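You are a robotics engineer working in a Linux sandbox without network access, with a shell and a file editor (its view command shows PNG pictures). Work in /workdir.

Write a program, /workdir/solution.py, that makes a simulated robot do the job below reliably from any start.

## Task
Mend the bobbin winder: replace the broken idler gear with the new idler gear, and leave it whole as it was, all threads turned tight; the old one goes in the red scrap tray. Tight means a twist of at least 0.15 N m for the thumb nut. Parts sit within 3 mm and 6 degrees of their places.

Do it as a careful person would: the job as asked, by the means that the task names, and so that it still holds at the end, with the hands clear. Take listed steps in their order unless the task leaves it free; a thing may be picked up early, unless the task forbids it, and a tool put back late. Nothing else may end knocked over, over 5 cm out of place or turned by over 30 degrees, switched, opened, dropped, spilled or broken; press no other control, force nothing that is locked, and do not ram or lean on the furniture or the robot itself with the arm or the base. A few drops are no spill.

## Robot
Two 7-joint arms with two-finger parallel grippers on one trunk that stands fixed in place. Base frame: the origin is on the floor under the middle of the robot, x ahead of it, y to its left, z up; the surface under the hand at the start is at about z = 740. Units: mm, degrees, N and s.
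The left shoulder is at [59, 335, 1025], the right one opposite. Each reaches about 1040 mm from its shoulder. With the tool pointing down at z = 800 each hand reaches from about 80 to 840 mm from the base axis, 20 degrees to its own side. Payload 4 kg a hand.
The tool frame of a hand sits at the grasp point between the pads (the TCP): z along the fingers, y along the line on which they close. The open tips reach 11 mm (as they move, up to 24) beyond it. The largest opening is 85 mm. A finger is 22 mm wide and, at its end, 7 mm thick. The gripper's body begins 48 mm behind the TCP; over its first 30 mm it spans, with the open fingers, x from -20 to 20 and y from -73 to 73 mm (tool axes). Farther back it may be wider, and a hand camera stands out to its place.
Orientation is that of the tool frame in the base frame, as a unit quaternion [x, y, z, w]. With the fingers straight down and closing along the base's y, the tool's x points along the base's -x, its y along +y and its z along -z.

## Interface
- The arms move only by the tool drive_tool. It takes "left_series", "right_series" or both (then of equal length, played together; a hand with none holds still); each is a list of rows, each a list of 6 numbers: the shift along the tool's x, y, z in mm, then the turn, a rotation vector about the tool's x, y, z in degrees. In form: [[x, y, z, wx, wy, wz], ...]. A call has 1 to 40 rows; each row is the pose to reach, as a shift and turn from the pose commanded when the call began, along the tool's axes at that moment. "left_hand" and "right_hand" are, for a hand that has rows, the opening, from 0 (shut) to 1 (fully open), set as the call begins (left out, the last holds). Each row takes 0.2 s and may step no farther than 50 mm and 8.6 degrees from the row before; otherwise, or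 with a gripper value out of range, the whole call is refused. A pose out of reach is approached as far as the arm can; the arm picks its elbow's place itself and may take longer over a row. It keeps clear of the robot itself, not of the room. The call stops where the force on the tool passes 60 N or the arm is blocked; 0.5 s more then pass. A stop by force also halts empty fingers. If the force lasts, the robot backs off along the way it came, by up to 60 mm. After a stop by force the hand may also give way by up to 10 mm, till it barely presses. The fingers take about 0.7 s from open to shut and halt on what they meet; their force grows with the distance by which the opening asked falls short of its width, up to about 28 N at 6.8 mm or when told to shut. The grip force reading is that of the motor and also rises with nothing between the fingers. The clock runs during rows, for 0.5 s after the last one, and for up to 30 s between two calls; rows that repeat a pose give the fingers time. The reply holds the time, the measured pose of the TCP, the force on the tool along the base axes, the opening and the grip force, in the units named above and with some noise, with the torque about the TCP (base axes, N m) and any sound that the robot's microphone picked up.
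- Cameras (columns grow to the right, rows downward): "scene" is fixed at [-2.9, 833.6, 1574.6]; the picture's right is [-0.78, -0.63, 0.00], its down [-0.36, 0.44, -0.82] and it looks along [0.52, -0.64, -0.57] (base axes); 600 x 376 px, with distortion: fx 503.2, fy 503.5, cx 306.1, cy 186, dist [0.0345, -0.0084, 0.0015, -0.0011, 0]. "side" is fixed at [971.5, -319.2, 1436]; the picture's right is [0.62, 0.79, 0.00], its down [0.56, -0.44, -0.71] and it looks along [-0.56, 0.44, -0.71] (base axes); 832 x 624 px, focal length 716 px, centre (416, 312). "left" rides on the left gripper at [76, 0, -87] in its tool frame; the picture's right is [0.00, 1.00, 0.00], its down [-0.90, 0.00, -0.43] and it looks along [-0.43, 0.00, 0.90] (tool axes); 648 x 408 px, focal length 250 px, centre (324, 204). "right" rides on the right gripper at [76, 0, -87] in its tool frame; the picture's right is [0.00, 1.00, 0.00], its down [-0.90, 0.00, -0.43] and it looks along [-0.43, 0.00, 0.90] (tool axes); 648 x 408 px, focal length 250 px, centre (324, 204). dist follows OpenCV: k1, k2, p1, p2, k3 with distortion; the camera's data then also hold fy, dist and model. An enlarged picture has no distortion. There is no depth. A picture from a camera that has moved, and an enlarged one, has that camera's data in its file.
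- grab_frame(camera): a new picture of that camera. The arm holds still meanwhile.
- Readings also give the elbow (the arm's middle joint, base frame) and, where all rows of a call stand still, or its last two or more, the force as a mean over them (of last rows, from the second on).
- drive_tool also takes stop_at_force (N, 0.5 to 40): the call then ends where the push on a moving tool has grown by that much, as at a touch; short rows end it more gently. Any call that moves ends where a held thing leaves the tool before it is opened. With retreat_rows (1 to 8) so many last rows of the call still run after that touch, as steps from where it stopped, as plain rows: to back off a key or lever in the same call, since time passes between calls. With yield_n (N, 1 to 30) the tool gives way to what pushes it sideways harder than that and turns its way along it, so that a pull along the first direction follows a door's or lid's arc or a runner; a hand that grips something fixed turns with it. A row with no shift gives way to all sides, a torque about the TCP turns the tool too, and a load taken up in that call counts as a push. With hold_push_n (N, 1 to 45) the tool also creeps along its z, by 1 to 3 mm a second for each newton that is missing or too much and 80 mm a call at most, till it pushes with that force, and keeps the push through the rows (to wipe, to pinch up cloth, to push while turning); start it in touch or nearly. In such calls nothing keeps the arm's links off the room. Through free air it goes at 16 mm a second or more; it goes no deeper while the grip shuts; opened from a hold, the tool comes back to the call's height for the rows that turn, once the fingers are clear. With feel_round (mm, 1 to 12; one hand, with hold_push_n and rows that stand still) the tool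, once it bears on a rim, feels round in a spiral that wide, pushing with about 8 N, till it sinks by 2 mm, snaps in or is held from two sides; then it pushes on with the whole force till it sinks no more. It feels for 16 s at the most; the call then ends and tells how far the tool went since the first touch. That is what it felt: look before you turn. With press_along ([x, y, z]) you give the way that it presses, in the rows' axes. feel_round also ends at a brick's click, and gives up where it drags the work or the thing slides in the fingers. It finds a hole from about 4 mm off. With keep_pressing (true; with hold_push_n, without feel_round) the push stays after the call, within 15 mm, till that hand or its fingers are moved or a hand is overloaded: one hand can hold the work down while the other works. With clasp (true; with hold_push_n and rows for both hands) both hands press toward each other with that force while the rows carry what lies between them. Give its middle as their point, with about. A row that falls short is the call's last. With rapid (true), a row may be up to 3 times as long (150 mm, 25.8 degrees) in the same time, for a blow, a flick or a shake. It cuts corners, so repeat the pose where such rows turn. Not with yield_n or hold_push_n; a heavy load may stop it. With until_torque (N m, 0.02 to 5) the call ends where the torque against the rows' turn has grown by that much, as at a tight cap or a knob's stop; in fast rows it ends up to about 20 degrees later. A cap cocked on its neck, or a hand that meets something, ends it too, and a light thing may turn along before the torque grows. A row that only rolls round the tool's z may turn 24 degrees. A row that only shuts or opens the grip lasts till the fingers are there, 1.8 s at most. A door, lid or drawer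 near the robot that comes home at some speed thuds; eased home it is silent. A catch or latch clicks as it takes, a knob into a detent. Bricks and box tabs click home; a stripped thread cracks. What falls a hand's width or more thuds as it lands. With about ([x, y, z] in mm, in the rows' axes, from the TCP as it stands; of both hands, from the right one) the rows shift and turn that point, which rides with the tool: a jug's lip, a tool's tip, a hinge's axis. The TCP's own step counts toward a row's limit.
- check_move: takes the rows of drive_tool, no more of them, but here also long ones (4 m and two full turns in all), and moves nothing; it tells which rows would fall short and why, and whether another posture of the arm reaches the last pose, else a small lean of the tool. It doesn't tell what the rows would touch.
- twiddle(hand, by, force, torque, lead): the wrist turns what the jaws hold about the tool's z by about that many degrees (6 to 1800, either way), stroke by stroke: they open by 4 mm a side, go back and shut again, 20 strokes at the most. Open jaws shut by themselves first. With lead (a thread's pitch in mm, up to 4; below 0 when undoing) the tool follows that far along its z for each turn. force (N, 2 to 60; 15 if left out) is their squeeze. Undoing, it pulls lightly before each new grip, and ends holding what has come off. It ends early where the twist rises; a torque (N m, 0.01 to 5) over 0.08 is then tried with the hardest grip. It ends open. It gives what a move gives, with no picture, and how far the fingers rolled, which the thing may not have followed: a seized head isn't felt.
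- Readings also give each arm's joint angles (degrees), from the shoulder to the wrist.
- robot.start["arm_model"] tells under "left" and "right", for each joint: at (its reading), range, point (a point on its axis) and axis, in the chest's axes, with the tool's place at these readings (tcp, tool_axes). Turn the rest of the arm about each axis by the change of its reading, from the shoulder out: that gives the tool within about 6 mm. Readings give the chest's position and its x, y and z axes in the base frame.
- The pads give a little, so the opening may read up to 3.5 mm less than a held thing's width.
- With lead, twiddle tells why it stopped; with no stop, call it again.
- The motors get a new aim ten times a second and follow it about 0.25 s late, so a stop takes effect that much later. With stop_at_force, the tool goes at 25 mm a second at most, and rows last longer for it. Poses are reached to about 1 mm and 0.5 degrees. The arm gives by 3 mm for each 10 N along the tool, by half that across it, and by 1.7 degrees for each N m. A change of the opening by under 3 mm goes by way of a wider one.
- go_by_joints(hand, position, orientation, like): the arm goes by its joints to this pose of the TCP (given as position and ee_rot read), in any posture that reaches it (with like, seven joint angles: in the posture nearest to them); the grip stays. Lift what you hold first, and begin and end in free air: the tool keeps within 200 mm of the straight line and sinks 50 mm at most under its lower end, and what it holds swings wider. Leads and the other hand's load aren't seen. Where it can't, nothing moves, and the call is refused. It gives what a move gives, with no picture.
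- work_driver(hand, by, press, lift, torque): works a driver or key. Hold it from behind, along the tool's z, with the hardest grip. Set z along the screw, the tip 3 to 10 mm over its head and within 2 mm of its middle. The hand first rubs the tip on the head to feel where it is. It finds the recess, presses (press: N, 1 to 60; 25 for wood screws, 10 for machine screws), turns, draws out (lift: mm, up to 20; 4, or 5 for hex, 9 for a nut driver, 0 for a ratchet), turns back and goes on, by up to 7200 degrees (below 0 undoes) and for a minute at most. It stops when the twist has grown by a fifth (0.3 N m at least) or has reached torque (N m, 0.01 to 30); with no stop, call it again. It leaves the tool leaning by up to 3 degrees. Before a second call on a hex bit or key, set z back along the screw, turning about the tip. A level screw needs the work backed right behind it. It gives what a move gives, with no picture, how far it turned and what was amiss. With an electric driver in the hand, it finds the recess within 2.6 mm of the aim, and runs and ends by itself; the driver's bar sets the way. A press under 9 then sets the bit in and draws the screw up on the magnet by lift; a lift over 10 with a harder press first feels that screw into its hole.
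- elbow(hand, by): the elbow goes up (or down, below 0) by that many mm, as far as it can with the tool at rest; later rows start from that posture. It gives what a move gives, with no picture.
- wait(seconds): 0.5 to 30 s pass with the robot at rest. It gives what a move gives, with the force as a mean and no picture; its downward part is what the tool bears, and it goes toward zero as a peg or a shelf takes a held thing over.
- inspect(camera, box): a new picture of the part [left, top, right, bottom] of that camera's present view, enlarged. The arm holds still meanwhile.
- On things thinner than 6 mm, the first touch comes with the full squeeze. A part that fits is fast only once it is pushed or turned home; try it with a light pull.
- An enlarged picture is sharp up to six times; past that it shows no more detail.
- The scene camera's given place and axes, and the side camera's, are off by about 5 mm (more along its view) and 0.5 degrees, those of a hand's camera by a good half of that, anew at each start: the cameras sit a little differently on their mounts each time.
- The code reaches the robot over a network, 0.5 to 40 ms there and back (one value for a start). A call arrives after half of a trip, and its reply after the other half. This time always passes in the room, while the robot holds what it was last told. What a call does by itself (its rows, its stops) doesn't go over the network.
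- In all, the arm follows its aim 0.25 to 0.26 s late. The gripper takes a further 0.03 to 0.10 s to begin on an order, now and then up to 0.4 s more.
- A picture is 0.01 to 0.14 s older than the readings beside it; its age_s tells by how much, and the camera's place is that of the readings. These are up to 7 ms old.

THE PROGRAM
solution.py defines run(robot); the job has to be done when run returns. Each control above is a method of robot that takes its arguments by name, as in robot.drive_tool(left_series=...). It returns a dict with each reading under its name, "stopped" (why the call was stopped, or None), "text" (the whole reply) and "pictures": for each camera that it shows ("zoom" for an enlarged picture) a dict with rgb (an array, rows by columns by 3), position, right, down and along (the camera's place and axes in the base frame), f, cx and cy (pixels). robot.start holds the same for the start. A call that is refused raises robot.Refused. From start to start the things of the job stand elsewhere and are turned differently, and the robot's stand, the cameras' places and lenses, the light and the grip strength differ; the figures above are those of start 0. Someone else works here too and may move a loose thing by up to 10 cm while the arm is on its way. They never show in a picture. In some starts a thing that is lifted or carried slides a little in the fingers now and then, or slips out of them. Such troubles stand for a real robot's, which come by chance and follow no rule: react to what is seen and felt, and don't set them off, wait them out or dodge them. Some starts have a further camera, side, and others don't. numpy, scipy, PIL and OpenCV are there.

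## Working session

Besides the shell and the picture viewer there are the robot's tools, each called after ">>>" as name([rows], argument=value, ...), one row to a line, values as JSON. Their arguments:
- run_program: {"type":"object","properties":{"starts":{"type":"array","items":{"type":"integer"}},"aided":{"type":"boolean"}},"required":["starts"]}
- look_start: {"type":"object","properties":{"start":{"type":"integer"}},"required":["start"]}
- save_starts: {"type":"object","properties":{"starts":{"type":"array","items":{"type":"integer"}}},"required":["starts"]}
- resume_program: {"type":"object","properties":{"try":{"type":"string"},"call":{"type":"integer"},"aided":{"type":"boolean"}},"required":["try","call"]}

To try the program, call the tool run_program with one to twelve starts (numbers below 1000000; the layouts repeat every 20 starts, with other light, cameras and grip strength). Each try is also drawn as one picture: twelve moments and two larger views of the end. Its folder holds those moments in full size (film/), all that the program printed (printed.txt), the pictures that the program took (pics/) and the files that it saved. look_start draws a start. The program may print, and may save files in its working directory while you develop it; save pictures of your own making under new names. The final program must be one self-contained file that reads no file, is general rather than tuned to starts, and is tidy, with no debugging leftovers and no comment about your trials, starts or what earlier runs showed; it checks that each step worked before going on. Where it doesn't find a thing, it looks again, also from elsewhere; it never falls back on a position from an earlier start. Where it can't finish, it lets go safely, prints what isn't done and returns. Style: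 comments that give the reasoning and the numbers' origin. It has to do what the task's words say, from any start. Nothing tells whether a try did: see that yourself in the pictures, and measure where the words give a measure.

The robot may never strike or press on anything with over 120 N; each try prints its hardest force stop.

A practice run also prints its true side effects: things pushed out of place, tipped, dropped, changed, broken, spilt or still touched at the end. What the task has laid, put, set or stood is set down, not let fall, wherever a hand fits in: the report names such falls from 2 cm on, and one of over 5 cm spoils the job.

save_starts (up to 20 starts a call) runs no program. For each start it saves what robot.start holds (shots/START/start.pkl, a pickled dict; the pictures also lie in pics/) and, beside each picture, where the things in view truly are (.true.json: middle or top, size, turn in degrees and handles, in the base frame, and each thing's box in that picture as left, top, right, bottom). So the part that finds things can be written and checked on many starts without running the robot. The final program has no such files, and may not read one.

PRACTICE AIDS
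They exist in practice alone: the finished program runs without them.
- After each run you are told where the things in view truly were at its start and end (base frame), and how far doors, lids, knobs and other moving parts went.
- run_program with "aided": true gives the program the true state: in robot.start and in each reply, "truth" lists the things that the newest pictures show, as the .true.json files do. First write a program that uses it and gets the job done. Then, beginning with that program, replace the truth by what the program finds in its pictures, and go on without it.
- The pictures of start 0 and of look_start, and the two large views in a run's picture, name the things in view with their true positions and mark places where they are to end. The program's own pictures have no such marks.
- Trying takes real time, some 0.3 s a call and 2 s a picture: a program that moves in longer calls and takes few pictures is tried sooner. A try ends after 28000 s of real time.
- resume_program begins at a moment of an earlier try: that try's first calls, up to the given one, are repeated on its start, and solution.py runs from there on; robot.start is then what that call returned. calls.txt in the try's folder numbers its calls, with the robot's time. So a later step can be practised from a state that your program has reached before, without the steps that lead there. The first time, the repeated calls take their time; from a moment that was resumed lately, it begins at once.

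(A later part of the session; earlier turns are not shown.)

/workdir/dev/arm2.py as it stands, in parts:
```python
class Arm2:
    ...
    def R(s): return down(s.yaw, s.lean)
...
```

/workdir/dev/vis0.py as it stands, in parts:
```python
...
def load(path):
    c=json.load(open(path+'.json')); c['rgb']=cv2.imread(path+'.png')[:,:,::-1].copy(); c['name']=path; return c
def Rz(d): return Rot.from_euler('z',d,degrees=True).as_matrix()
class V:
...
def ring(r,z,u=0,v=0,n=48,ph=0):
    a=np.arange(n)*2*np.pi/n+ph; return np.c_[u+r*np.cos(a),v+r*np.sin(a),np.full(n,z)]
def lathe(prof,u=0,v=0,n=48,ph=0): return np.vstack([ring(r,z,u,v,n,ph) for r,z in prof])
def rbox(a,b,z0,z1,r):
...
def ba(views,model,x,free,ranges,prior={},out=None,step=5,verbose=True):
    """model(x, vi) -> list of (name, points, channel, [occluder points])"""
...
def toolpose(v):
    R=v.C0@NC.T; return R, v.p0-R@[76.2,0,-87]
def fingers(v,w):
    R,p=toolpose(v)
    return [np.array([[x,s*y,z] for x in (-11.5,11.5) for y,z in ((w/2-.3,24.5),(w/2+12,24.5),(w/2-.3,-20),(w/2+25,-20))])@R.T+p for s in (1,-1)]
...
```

View /workdir/v/b.jpg

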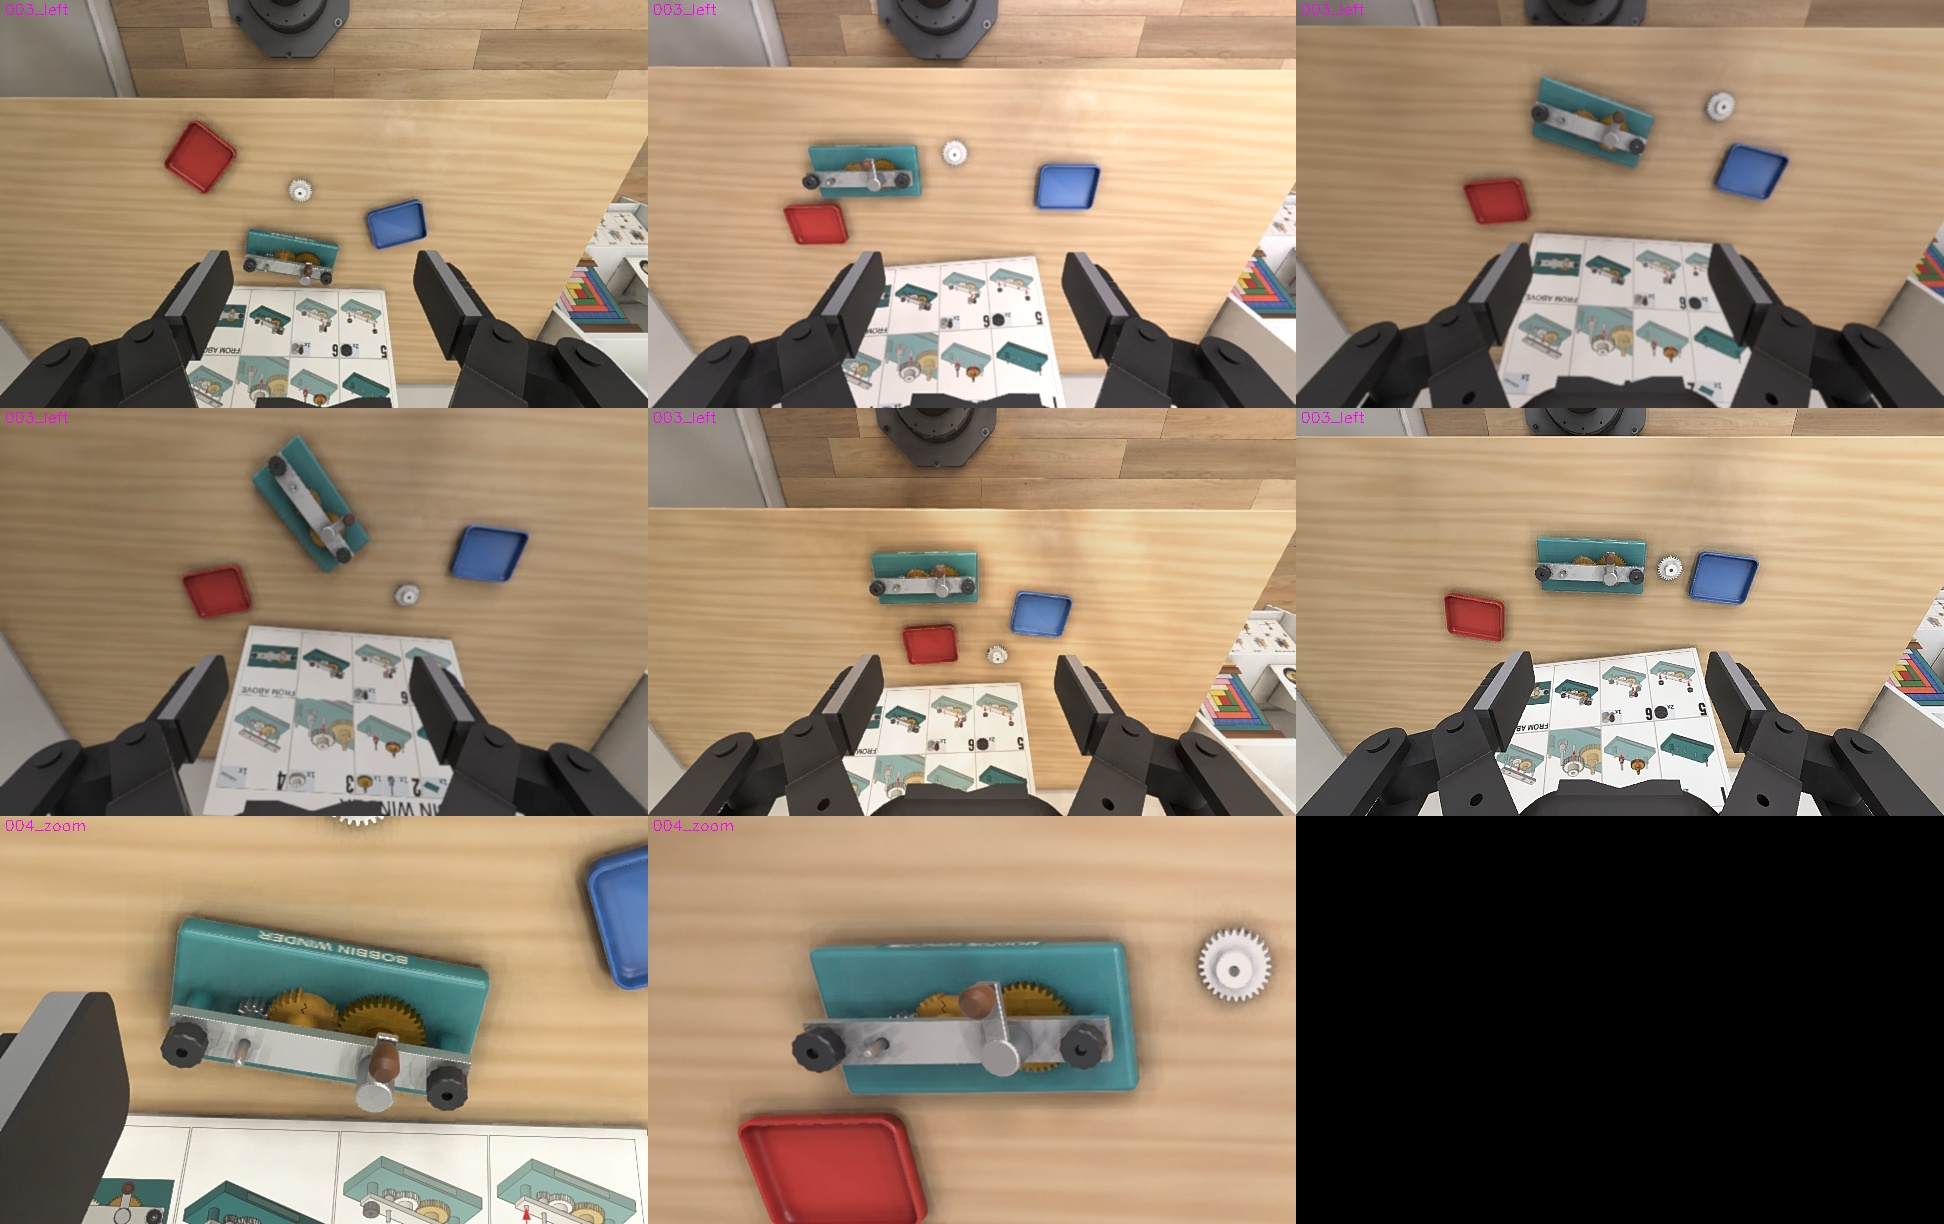

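```bash
cd /workdir; python - <<'E'
import json,glob,numpy as np,cv2
from scipy.spatial.transform import Rotation as Rot
a=np.radians(25.5); NC=np.array([[0,1,0],[-np.cos(a),0,-np.sin(a)],[-np.sin(a),0,np.cos(a)]]).T
for s in (21,31,38):
    L={d['n']:d for d in map(json.loads,open(f'runs/009_start{s}/log.txt'))}
    ks=[n for n in L if L[n]['call'] in('inspect','grab_frame')]
    fs=[f for f in sorted(glob.glob(f'runs/009_start{s}/pics/*_[zl]*.json')) if '000_' not in f and 'true' not in f]
    for k,f in zip(ks,fs):
        c=json.load(open(f))
        while 'left_position' not in L[k]['r']: k-=1
        r=L[k]['r']; R=np.array([c['right'],c['down'],c['along']]).T@NC.T; p=c['position']-R@[76.2,0,-87]
        Rr=Rot.from_quat(r['left_ee_rot']).as_matrix()
        print(s,f[-13:-10],np.round(p-r['left_position'],1),np.round(Rot.from_matrix(R@Rr.T).as_rotvec(degrees=True),2),np.round(p),round(np.degrees(np.arctan2(-R[1,0],-R[0,0]))))
E
head -20 runs/009_start21/calls.txt | cut -c1-150
```

```text
21 003 [ 0.  -0.2  0.8] [-0.08  0.09  0.03] [ 400.  128. 1111.] 0
21 004 [ 0.1 -0.1  0.8] [-0.08  0.1   0.04] [ 400.  128. 1111.] 0
21 007 [ 0.  -0.1  1. ] [-0.07 -0.04  0.04] [479.  78. 910.] 24
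21 009 [ 0.5 -0.3  0.8] [-0.02  0.03  0.06] [453.  83. 911.] 134
21 011 [ 0.5 -0.5  1. ] [0.05 0.02 0.02] [457.  57. 911.] -116
21 016 [ 0.  -0.1  0.9] [-0.01  0.01  0.05] [447. 102. 853.] -151
21 024 [ 0.3 -0.2  0.8] [-0.04 -0.04  0.07] [447. 103. 828.] -151
21 029 [ 0.  -0.3  0.8] [-0.02 -0.07  0.02] [447. 103. 864.] -151
21 037 [-0.1 -0.   1.1] [ 0.04  0.07 -0.06] [430. 418. 816.] -90
21 039 [ 0.3 -0.1  1. ] [-0.06  0.04 -0.02] [430. 451. 851.] -90
21 042 [-0.1 -0.2  1. ] [ 0.03  0.05 -0.02] [420. 461. 851.] 180
21 044 [ 0.4 -0.3  0.7] [-0.1  -0.04 -0.02] [430. 471. 851.] 90
21 050 [0.2 0.1 1.2] [ 0.05 -0.01 -0.07] [429. 444. 773.] -90
21 060 [0.2 0.  1.2] [ 0.01 -0.05  0.07] [448. 102. 840.] -151
21 076 [ 0.4 -0.2  0.7] [-0.1  -0.01 -0.04] [500.   6. 850.] 119
31 003 [0.  0.3 0.8] [-0.01  0.03 -0.03] [ 402.  128. 1110.] 0
31 004 [0.1 0.3 0.7] [-0.01  0.05 -0.04] [ 402.  128. 1110.] 0
31 007 [0.1 0.2 1. ] [-0.03 -0.02 -0.03] [673.  68. 910.] 34
31 009 [0.6 0.5 0.8] [-0.15  0.03  0.02] [647.  69. 910.] 144
31 012 [0.3 0.4 1. ] [ 0.   -0.06 -0.08] [654.  45. 910.] -106
31 016 [0.3 0.2 0.7] [-0.03  0.05 -0.04] [668.  94. 852.] 168
31 024 [0.4 0.1 0.7] [-0.01 -0.01 -0.03] [666.  94. 828.] 168
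31 029 [0.3 0.5 1.1] [-0.06  0.05 -0.02] [668.  93. 866.] 169
31 037 [0.1 0.8 0.7] [-0.   -0.1  -0.07] [601. 387. 816.] -90
31 040 [-0.   0.8  1. ] [-0.04 -0.02 -0.04] [602. 417. 852.] -90
31 042 [0.5 0.1 1. ] [-0.02 -0.02  0.01] [593. 430. 851.] 180
31 044 [-0.   0.2  0.7] [ 0.01 -0.07 -0.06] [603. 440. 851.] 90
31 055 [0.2 0.7 1. ] [-0.04 -0.08  0.02] [603. 414. 773.] -90
31 065 [0.1 0.4 0.8] [ 0.01 -0.01 -0.02] [665.  95. 841.] 169
31 081 [-0.  -0.   0.6] [-0.07  0.03  0.05] [645. -15. 848.] 78
38 003 [ 0.3 -0.4  0.5] [-0.06  0.01  0.02] [ 400.  129. 1111.] 0
38 004 [ 0.3 -0.4  0.4] [-0.06  0.03  0.02] [ 400.  129. 1111.] 0
38 006 [ 0.  -0.2  1. ] [-0.02 -0.05  0.01] [483. -62. 912.] 11
38 009 [ 0.2 -0.5  0.7] [ 0.   -0.1  -0.02] [459. -50. 911.] 121
38 011 [ 0.4 -0.4  0.9] [-0.13 -0.01  0.04] [457. -76. 912.] -129
38 015 [ 0.3 -0.3  1. ] [-0.08 -0.04  0.02] [467. -31. 853.] -179
38 023 [ 0.4 -0.6  0.7] [ 0.01 -0.07  0.04] [467. -29. 828.] -179
38 028 [ 0.4 -0.1  0.7] [-0.02 -0.1   0.06] [466. -28. 863.] -179
38 037 [-0.  -0.2  0.8] [-0.02 -0.03  0.06] [518. 416. 816.] -90
38 039 [ 0.1 -0.3  0.6] [-0.01 -0.04  0.06] [517. 449. 850.] -90
38 041 [ 0.4 -0.5  1.1] [-0.08 -0.03  0.07] [507. 459. 851.] 180
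38 043 [-0.2 -0.5  0.9] [-0.1  -0.1   0.11] [516. 470. 852.] 90
38 054 [0.1 0.1 0.9] [-0.02 -0.07  0.06] [516. 443. 774.] -90
38 064 [ 0.2 -0.3  0.6] [-0.   -0.09  0.07] [467. -28. 839.] -179
38 080 [ 0.3 -0.6  0.8] [-0.08 -0.05  0.04] [ 469. -139.  850.] 91
1 2.1 s drive_tool
2 3.6 s drive_tool
3 3.6 s grab_frame
4 3.7 s inspect
5 5.4 s drive_tool
6 5.4 s inspect
7 7.7 s drive_tool
8 7.7 s inspect
9 10.3 s drive_tool
10 10.3 s inspect
11 10.3 s check_move
12 11.5 s drive_tool
13 12.4 s drive_tool
14 12.5 s inspect
15 13.6 s drive_tool
16 14.4 s drive_tool
17 15.1 s drive_tool
18 15.8 s drive_tool
19 16.6 s drive_tool
20 17.5 s drive_tool
```

```bash
cd /workdir; cat > dev/ba3.py <<'E'
import sys; sys.path.insert(0,'dev')
from vis0 import *
TP=np.load('dev/true_pose.npy')
for s in (21,38):
  fs=[f[:-5] for f in sorted(glob.glob(f'runs/009_start{s}/pics/*_zoom.json')) if 'true' not in f]
  A=[V(load(n)) for n in fs]; 
  views=A[:5]; FG=[fingers(v,w) for v,w in zip(views,(85,85,85,85,36))]
  def crank(x,K,F):
    hub=K(lathe([(x['hr']-x['hc'],x['hb']),(x['hr'],x['hb']+x['hc']),(x['hr'],x['hz']-x['hc']),(x['hr']-x['hc'],x['hz'])]))
    knob=K(lathe([(x['k0'],x['z0']),(x['k1'],x['z1']),(x['k3'],x['z3'])],0,-x['kv'],n=24))
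    top=K(ring(x['k3'],x['z3'],0,-x['kv'],n=24))
    arm=K(np.array([[a*x['aw'],b,z] for a in (-1,1) for b in (0,-x['al']) for z in (x['a0'],x['a1'])]))
    return [('hub',hub,'any',F+[knob,arm]),('knob',knob,'any',F),('ktop',top,'any',F),('arm',arm,'any',F+[knob,hub]),('htop',K(ring(x['hr']-x['hc'],x['hz'])),'any',F+[knob])]
  def model(x,vi):
    if vi>=5:
        K=lambda P:(P-[0,0,56])@Rot.from_euler('xz',[x['tilt'],x['yaw']],degrees=True).as_matrix().T+[x['X'],x['Y'],x['Z']]
        return crank(x,K,FG[vi])
    T=lambda P:P@Rz(x['th']).T+[x['x'],x['y'],x['z']]
    K=lambda P:T(P@Rz(x['cy']).T+[-35,0,0])
    C=crank(x,K,FG[vi])
    nuts=[T(lathe([(11.1,56.9),(12.2,58),(12.2,68.9),(11.1,70)],u,n=12)) for u in (-77,75)]
    plate=T(np.array([[-1+a*88,b*13,z] for a in(1,-1) for b in (1,-1) for z in (46,54.)]))
    return [('bed',T(rbox(94.66,47.72,2.8,22,4.6)),'teal',FG[vi]+[c[1] for c in C]+nuts+[plate])]+[('nut',n,'dark',FG[vi]+[c[1] for c in C]) for n in nuts]+(C if x['on'] else [])
  p=TP[s%20]
  x=dict(on=0,x=p[0],y=p[1],z=740,th=p[2],cy=0,hr=11,hb=56,hz=80,hc=1,k0=5,z0=82,k1=8,z1=95,k3=5,z3=103,kv=36,aw=6,al=42,a0=75,a1=79)
  cam=['tx','ty','tz','rx','ry','rz']; pr=dict(tx=3,ty=3,tz=3,rx=.4,ry=.4,rz=.4)
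  x=ba(views,model,x,['x','y','th']+cam,[6,4,2,1,.6],pr,step=6); print(p)
  views=A[:5]+A[7:11]; FG+=[fingers(v,w) for v,w in zip(A[7:11],(36,85,85,85))]
  R,q=toolpose(A[11]); c=q+31*R[:,2]
  x.update(on=1,tilt=32,yaw=0,X=c[0],Y=c[1],Z=c[2])
  x=ba(views,model,x,['X','Y','Z','tilt','yaw','cy'],[2,1.5,1],step=6)
  x=ba(views,model,x,['X','Y','Z','tilt','yaw','cy','hr','hb','hz','hc','k0','z0','k1','z1','k3','z3','kv','aw','al','a0','a1'],[1.5,1,.6,.5],step=4,out='v/m.jpg')
E
python dev/ba3.py
```

```text
{'x': 463.89, 'y': 71.54, 'th': -61.37, 'tx': 2.68, 'ty': 2.25, 'tz': 2.1, 'rx': -0.03, 'ry': -0.11, 'rz': -0.0}
   {'bed': (707, 0.0, 0.13), 'nut': (287, 0.05, 0.11)}
[463.80392934  71.69196117 -61.1699846 ]
{'X': 429.73, 'Y': 460.02, 'Z': 746.44, 'tilt': 33.17, 'yaw': 0.05, 'cy': -0.09}
   {'bed': (706, -0.0, 0.12), 'nut': (297, 0.06, 0.12), 'hub': (350, -0.0, 0.26), 'knob': (122, -0.36, 0.43), 'ktop': (49, 0.01, 0.1), 'arm': (169, 0.22, 0.27), 'htop': (307, -0.18, 0.38)}
{'X': 429.73, 'Y': 459.87, 'Z': 746.01, 'tilt': 31.04, 'yaw': -0.04, 'cy': 0.13, 'hr': 10.9, 'hb': 55.4, 'hz': 81.26, 'hc': 0.8, 'k0': 7.06, 'z0': 85.39, 'k1': 8.33, 'z1': 97.8, 'k3': 5.0, 'z3': 103.39, 'kv': 35.96, 'aw': 5.73, 'al': 41.56, 'a0': 76.47, 'a1': 79.68}
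   {'bed': (1062, -0.0, 0.12), 'nut': (432, 0.05, 0.12), 'hub': (516, 0.02, 0.17), 'knob': (203, -0.0, 0.15), 'ktop': (74, -0.01, 0.11), 'arm': (224, -0.01, 0.13), 'htop': (455, -0.02, 0.17)}
{'x': 467.3, 'y': -63.84, 'th': -88.83, 'tx': -1.28, 'ty': -2.69, 'tz': 3.32, 'rx': 0.34, 'ry': 0.13, 'rz': -0.25}
   {'bed': (709, 0.02, 0.15), 'nut': (305, 0.02, 0.1)}
[467.08590565 -63.08409454 -89.05558007]
{'X': 516.24, 'Y': 459.29, 'Z': 744.47, 'tilt': 31.52, 'yaw': 0.1, 'cy': 0.0}
   {'bed': (713, 0.03, 0.14), 'nut': (307, 0.02, 0.1), 'hub': (339, -0.06, 0.15), 'knob': (115, -0.3, 0.41), 'ktop': (46, 0.05, 0.1), 'arm': (174, 0.34, 0.37), 'htop': (292, -0.24, 0.42)}
{'X': 516.21, 'Y': 459.08, 'Z': 744.93, 'tilt': 31.33, 'yaw': 0.26, 'cy': -0.07, 'hr': 10.98, 'hb': 56.19, 'hz': 80.08, 'hc': 0.18, 'k0': 7.09, 'z0': 85.54, 'k1': 8.25, 'z1': 97.99, 'k3': 4.95, 'z3': 103.04, 'kv': 36.01, 'aw': 5.79, 'al': 41.78, 'a0': 76.05, 'a1': 78.17}
   {'bed': (1065, 0.02, 0.15), 'nut': (458, 0.02, 0.11), 'hub': (499, -0.01, 0.13), 'knob': (187, -0.01, 0.08), 'ktop': (68, -0.01, 0.07), 'arm': (234, 0.01, 0.12), 'htop': (472, 0.02, 0.2)}
```

View /workdir/v/m.jpg

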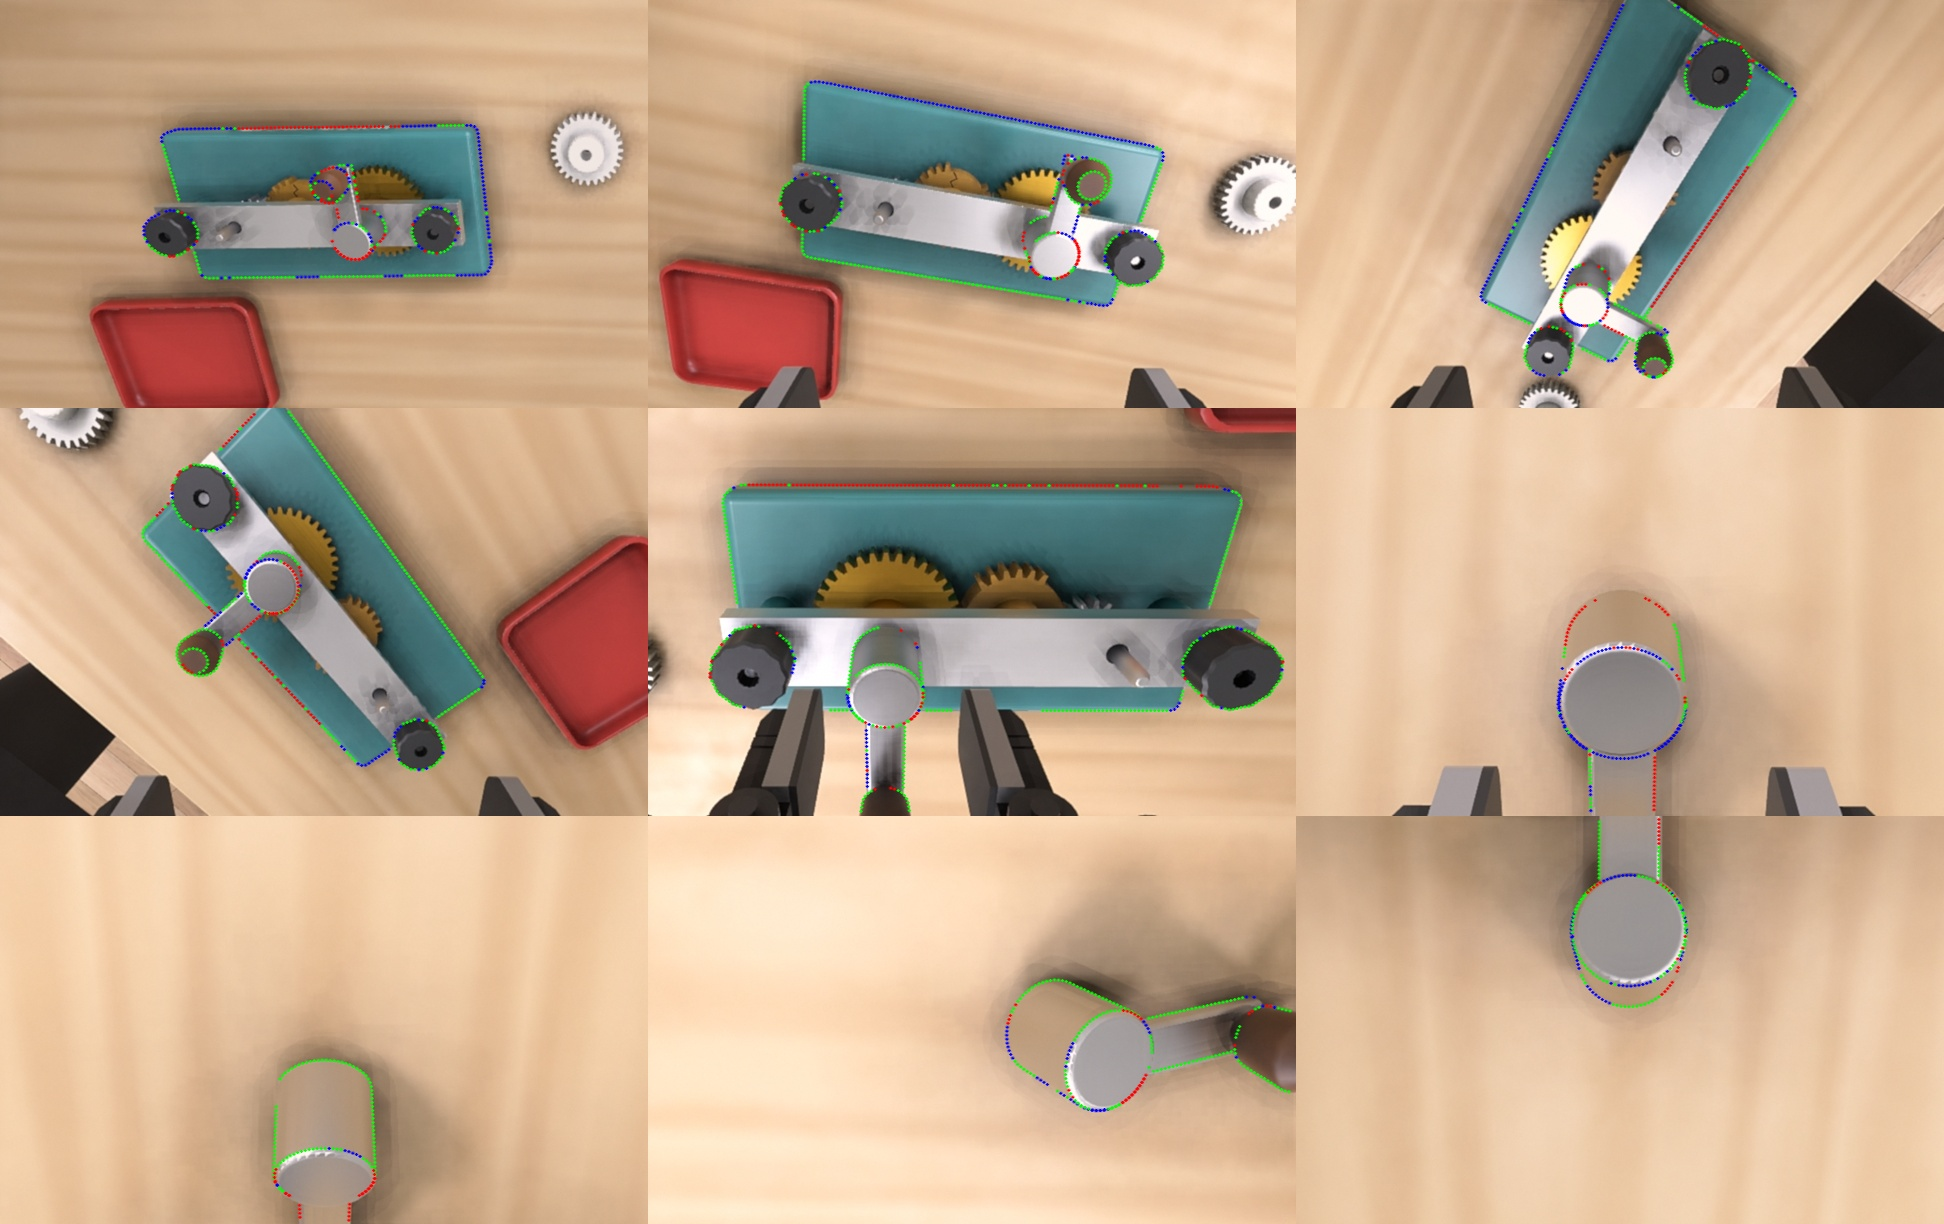

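```bash
cd /workdir; ls; ls dev runs; cat dev/base.py; cat dev/arm2.py
```

```text
dev
pics
runs
shots
solution.py
start0
v
dev:
arm2.py
ba1.py
ba2.py
ba3.py
base.py
camoff.py
e1.py
e2.py
e3.py
e4.py
e5.py
e6.py
e7.py
e8.py
e9.py
geo.py
jl.py
lg.py
mont.py
true_pose.npy
vis0.py

runs:
002_start0
003_start12
004_start0
005_start0
006_start0
007_start0
008_start0
009_start21
009_start30
009_start31
009_start38
010_start0
010_start22
010_start23
010_start24
010_start25
010_start26
import math, time, pickle
import numpy as np
import cv2
from scipy.spatial.transform import Rotation as Rot

def down(yaw, lean=0.0):
    """tool pointing down, turned by yaw about base z; lean about the tool's y"""
    R = Rot.from_euler('z', yaw, degrees=True).as_matrix() @ np.diag([-1., 1, -1])
    return R @ Rot.from_euler('y', lean, degrees=True).as_matrix()

class Arm:
    def __init__(s, robot, side):
        s.r, s.side = robot, side
        s.last = robot.start
        s.p = np.array(robot.start[side+'_position'], float)
        s.R = Rot.from_quat(robot.start[side+'_ee_rot']).as_matrix()
    def meas(s):
        return np.array(s.last[s.side+'_position'], float), Rot.from_quat(s.last[s.side+'_ee_rot']).as_matrix()
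    def sync(s):
        s.p, s.R = s.meas()
    def rows(s, way, step=45., turn=8.):
        rows = []
        p0, R0 = s.p, s.R
        for p, R in way:
            p = np.array(p, float)
            rv = Rot.from_matrix(R0.T @ R).as_rotvec()
            n = max(1, math.ceil(np.linalg.norm(p-p0)/step), math.ceil(np.degrees(np.linalg.norm(rv))/turn))
            for i in range(1, n+1):
                pi = p0 + (p-p0)*i/n
                Ri = R0 @ Rot.from_rotvec(rv*i/n).as_matrix()
                rows.append(list(s.R.T @ (pi-s.p)) + list(Rot.from_matrix(s.R.T @ Ri).as_rotvec(degrees=True)))
            p0, R0 = p, R
        return [[float(x) for x in r] for r in rows]
    def go(s, p, R=None, hand=None, step=45., turn=8., still=0, **kw):
        R = s.R if R is None else R
        rows = s.rows([(p, R)], step, turn)
        rows += [rows[-1]]*still
        a = {s.side+'_series': rows}
        if hand is not None: a[s.side+'_hand'] = min(1., hand/85.)
        s.last = s.r.drive_tool(**a, **kw)
        s.p, s.R = np.array(p, float), R
        if s.last['stopped'] or kw: s.sync()
        return s.last
    def show(s, tag=''):
        l = s.last; k = s.side
        note(s.r.n, tag, 't', l['time'], 'cmd', np.round(s.p,1), 'pos', l[k+'_position'], 'yaw', round(yaw_of(s.meas()[1]),1), 'F', l[k+'_contact_force'], 'Tz', l[k+'_wrist_torque'][2], 'o', l[k+'_opening'], 'gf', l[k+'_grasp_force'], l['stopped'] or '', extra(l) or '')

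import json
class Rec:
    """logs every reply"""
    def __init__(s, robot):
        s._r = robot; s.start = robot.start; s.Refused = robot.Refused; s.n = 0; s.f = open('log.txt', 'w')
    def __getattr__(s, name):
        fn = getattr(s._r, name)
        def call(**kw):
            r = fn(**kw); s.n += 1
            d = {k: v for k, v in r.items() if k not in ('pictures', 'arm_model')}
            s.f.write(json.dumps({'n': s.n, 'call': name, 'kw': {k: v for k, v in kw.items() if 'series' not in k}, 'r': d}, default=lambda o: np.asarray(o).tolist())+'\n'); s.f.flush()
            return r
        return call

def truth(r, name):
    return [t for t in r.get('truth', []) if t['name'] == name]
def extra(r):
    return [l for l in r['text'].split('\n') if not l.startswith(('left_', 'right_', 'chest', 'time', 'left joints', 'right joints'))]
CAM = np.array([76., 0, -87]); ALONG = np.array([-0.431, 0, 0.902])
def zoom_at(robot, arm, pt, half):
    p, R = arm.meas()
    q = R.T @ (np.array(pt, float)-p) - CAM
    z = q @ ALONG; u = 324+249.7*q[1]/z; v = 204+249.7*(q @ [-0.902, 0, -0.431])/z
    w = 249.7*half/z; h = w*408/648
    u = min(max(u, w), 648-w); v = min(max(v, h), 408-h)
    return robot.inspect(camera=arm.side, box=[int(u-w), int(v-h), int(u+w), int(v+h)])

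_NF = open('notes.txt', 'w')
def note(*a):
    print(*a, file=_NF); _NF.flush()
def yaw_of(R): return math.degrees(math.atan2(-R[1,0], -R[0,0]))
def tr(r, *names):
    note('    ', [(t['name'], t['centre'], t['yaw'], t['tilt'], t['foot_top_z']) for n in names for t in truth(r, n)])
class Arm2:
    def __init__(s, robot, side, yaw=0.):
        s.r, s.side, s.last = robot, side, robot.start
        s.p = np.array(robot.start[side+'_position'], float); s.yaw = yaw; s.lean = 0.
    @property
    def R(s): return down(s.yaw, s.lean)
    def meas(s):
        return np.array(s.last[s.side+'_position'], float), Rot.from_quat(s.last[s.side+'_ee_rot']).as_matrix()
    def F(s): return np.array(s.last[s.side+'_contact_force'])
    def go(s, p=None, yaw=None, lean=None, hand=None, step=45., turn=8., first=0, still=0, **kw):
        p = s.p if p is None else np.array(p, float); yaw = s.yaw if yaw is None else yaw; lean = s.lean if lean is None else lean
        n = max(1, math.ceil(np.linalg.norm(p-s.p)/step), math.ceil(math.hypot(yaw-s.yaw, lean-s.lean)/turn))
        rows = [[0.]*6]*first
        for i in range(1, n+1):
            t = i/n
            rv = Rot.from_matrix(s.R.T @ down(s.yaw+(yaw-s.yaw)*t, s.lean+(lean-s.lean)*t)).as_rotvec(degrees=True)
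            rows.append([float(x) for x in np.r_[s.R.T @ (p-s.p)*t, rv]])
        rows += [rows[-1]]*still
        a = {s.side+'_series': rows}
        if hand is not None: a[s.side+'_hand'] = min(1., hand/85.)
        s.last = s.r.drive_tool(**a, **kw)
        if s.last['stopped']:
            m, R = s.meas(); d = p-s.p
            if d @ d > 0.01: s.p = s.p + d*np.clip((m-s.p) @ d/(d @ d), 0, 1)
            s.yaw = s.yaw + (yaw-s.yaw)/2 + ((yaw_of(R)-(s.yaw+yaw)/2+180) % 360-180) if yaw != s.yaw else yaw
        else: s.p, s.yaw, s.lean = p, yaw, lean
        return s.last
    def settle(s, p, tol=0.3):
        for i in range(4):
            e = np.array(p)-s.meas()[0]
            if np.hypot(*e[:2]) < tol and abs(e[2]) < 0.7: break
            s.go(s.p+e)
    show = Arm.show
```

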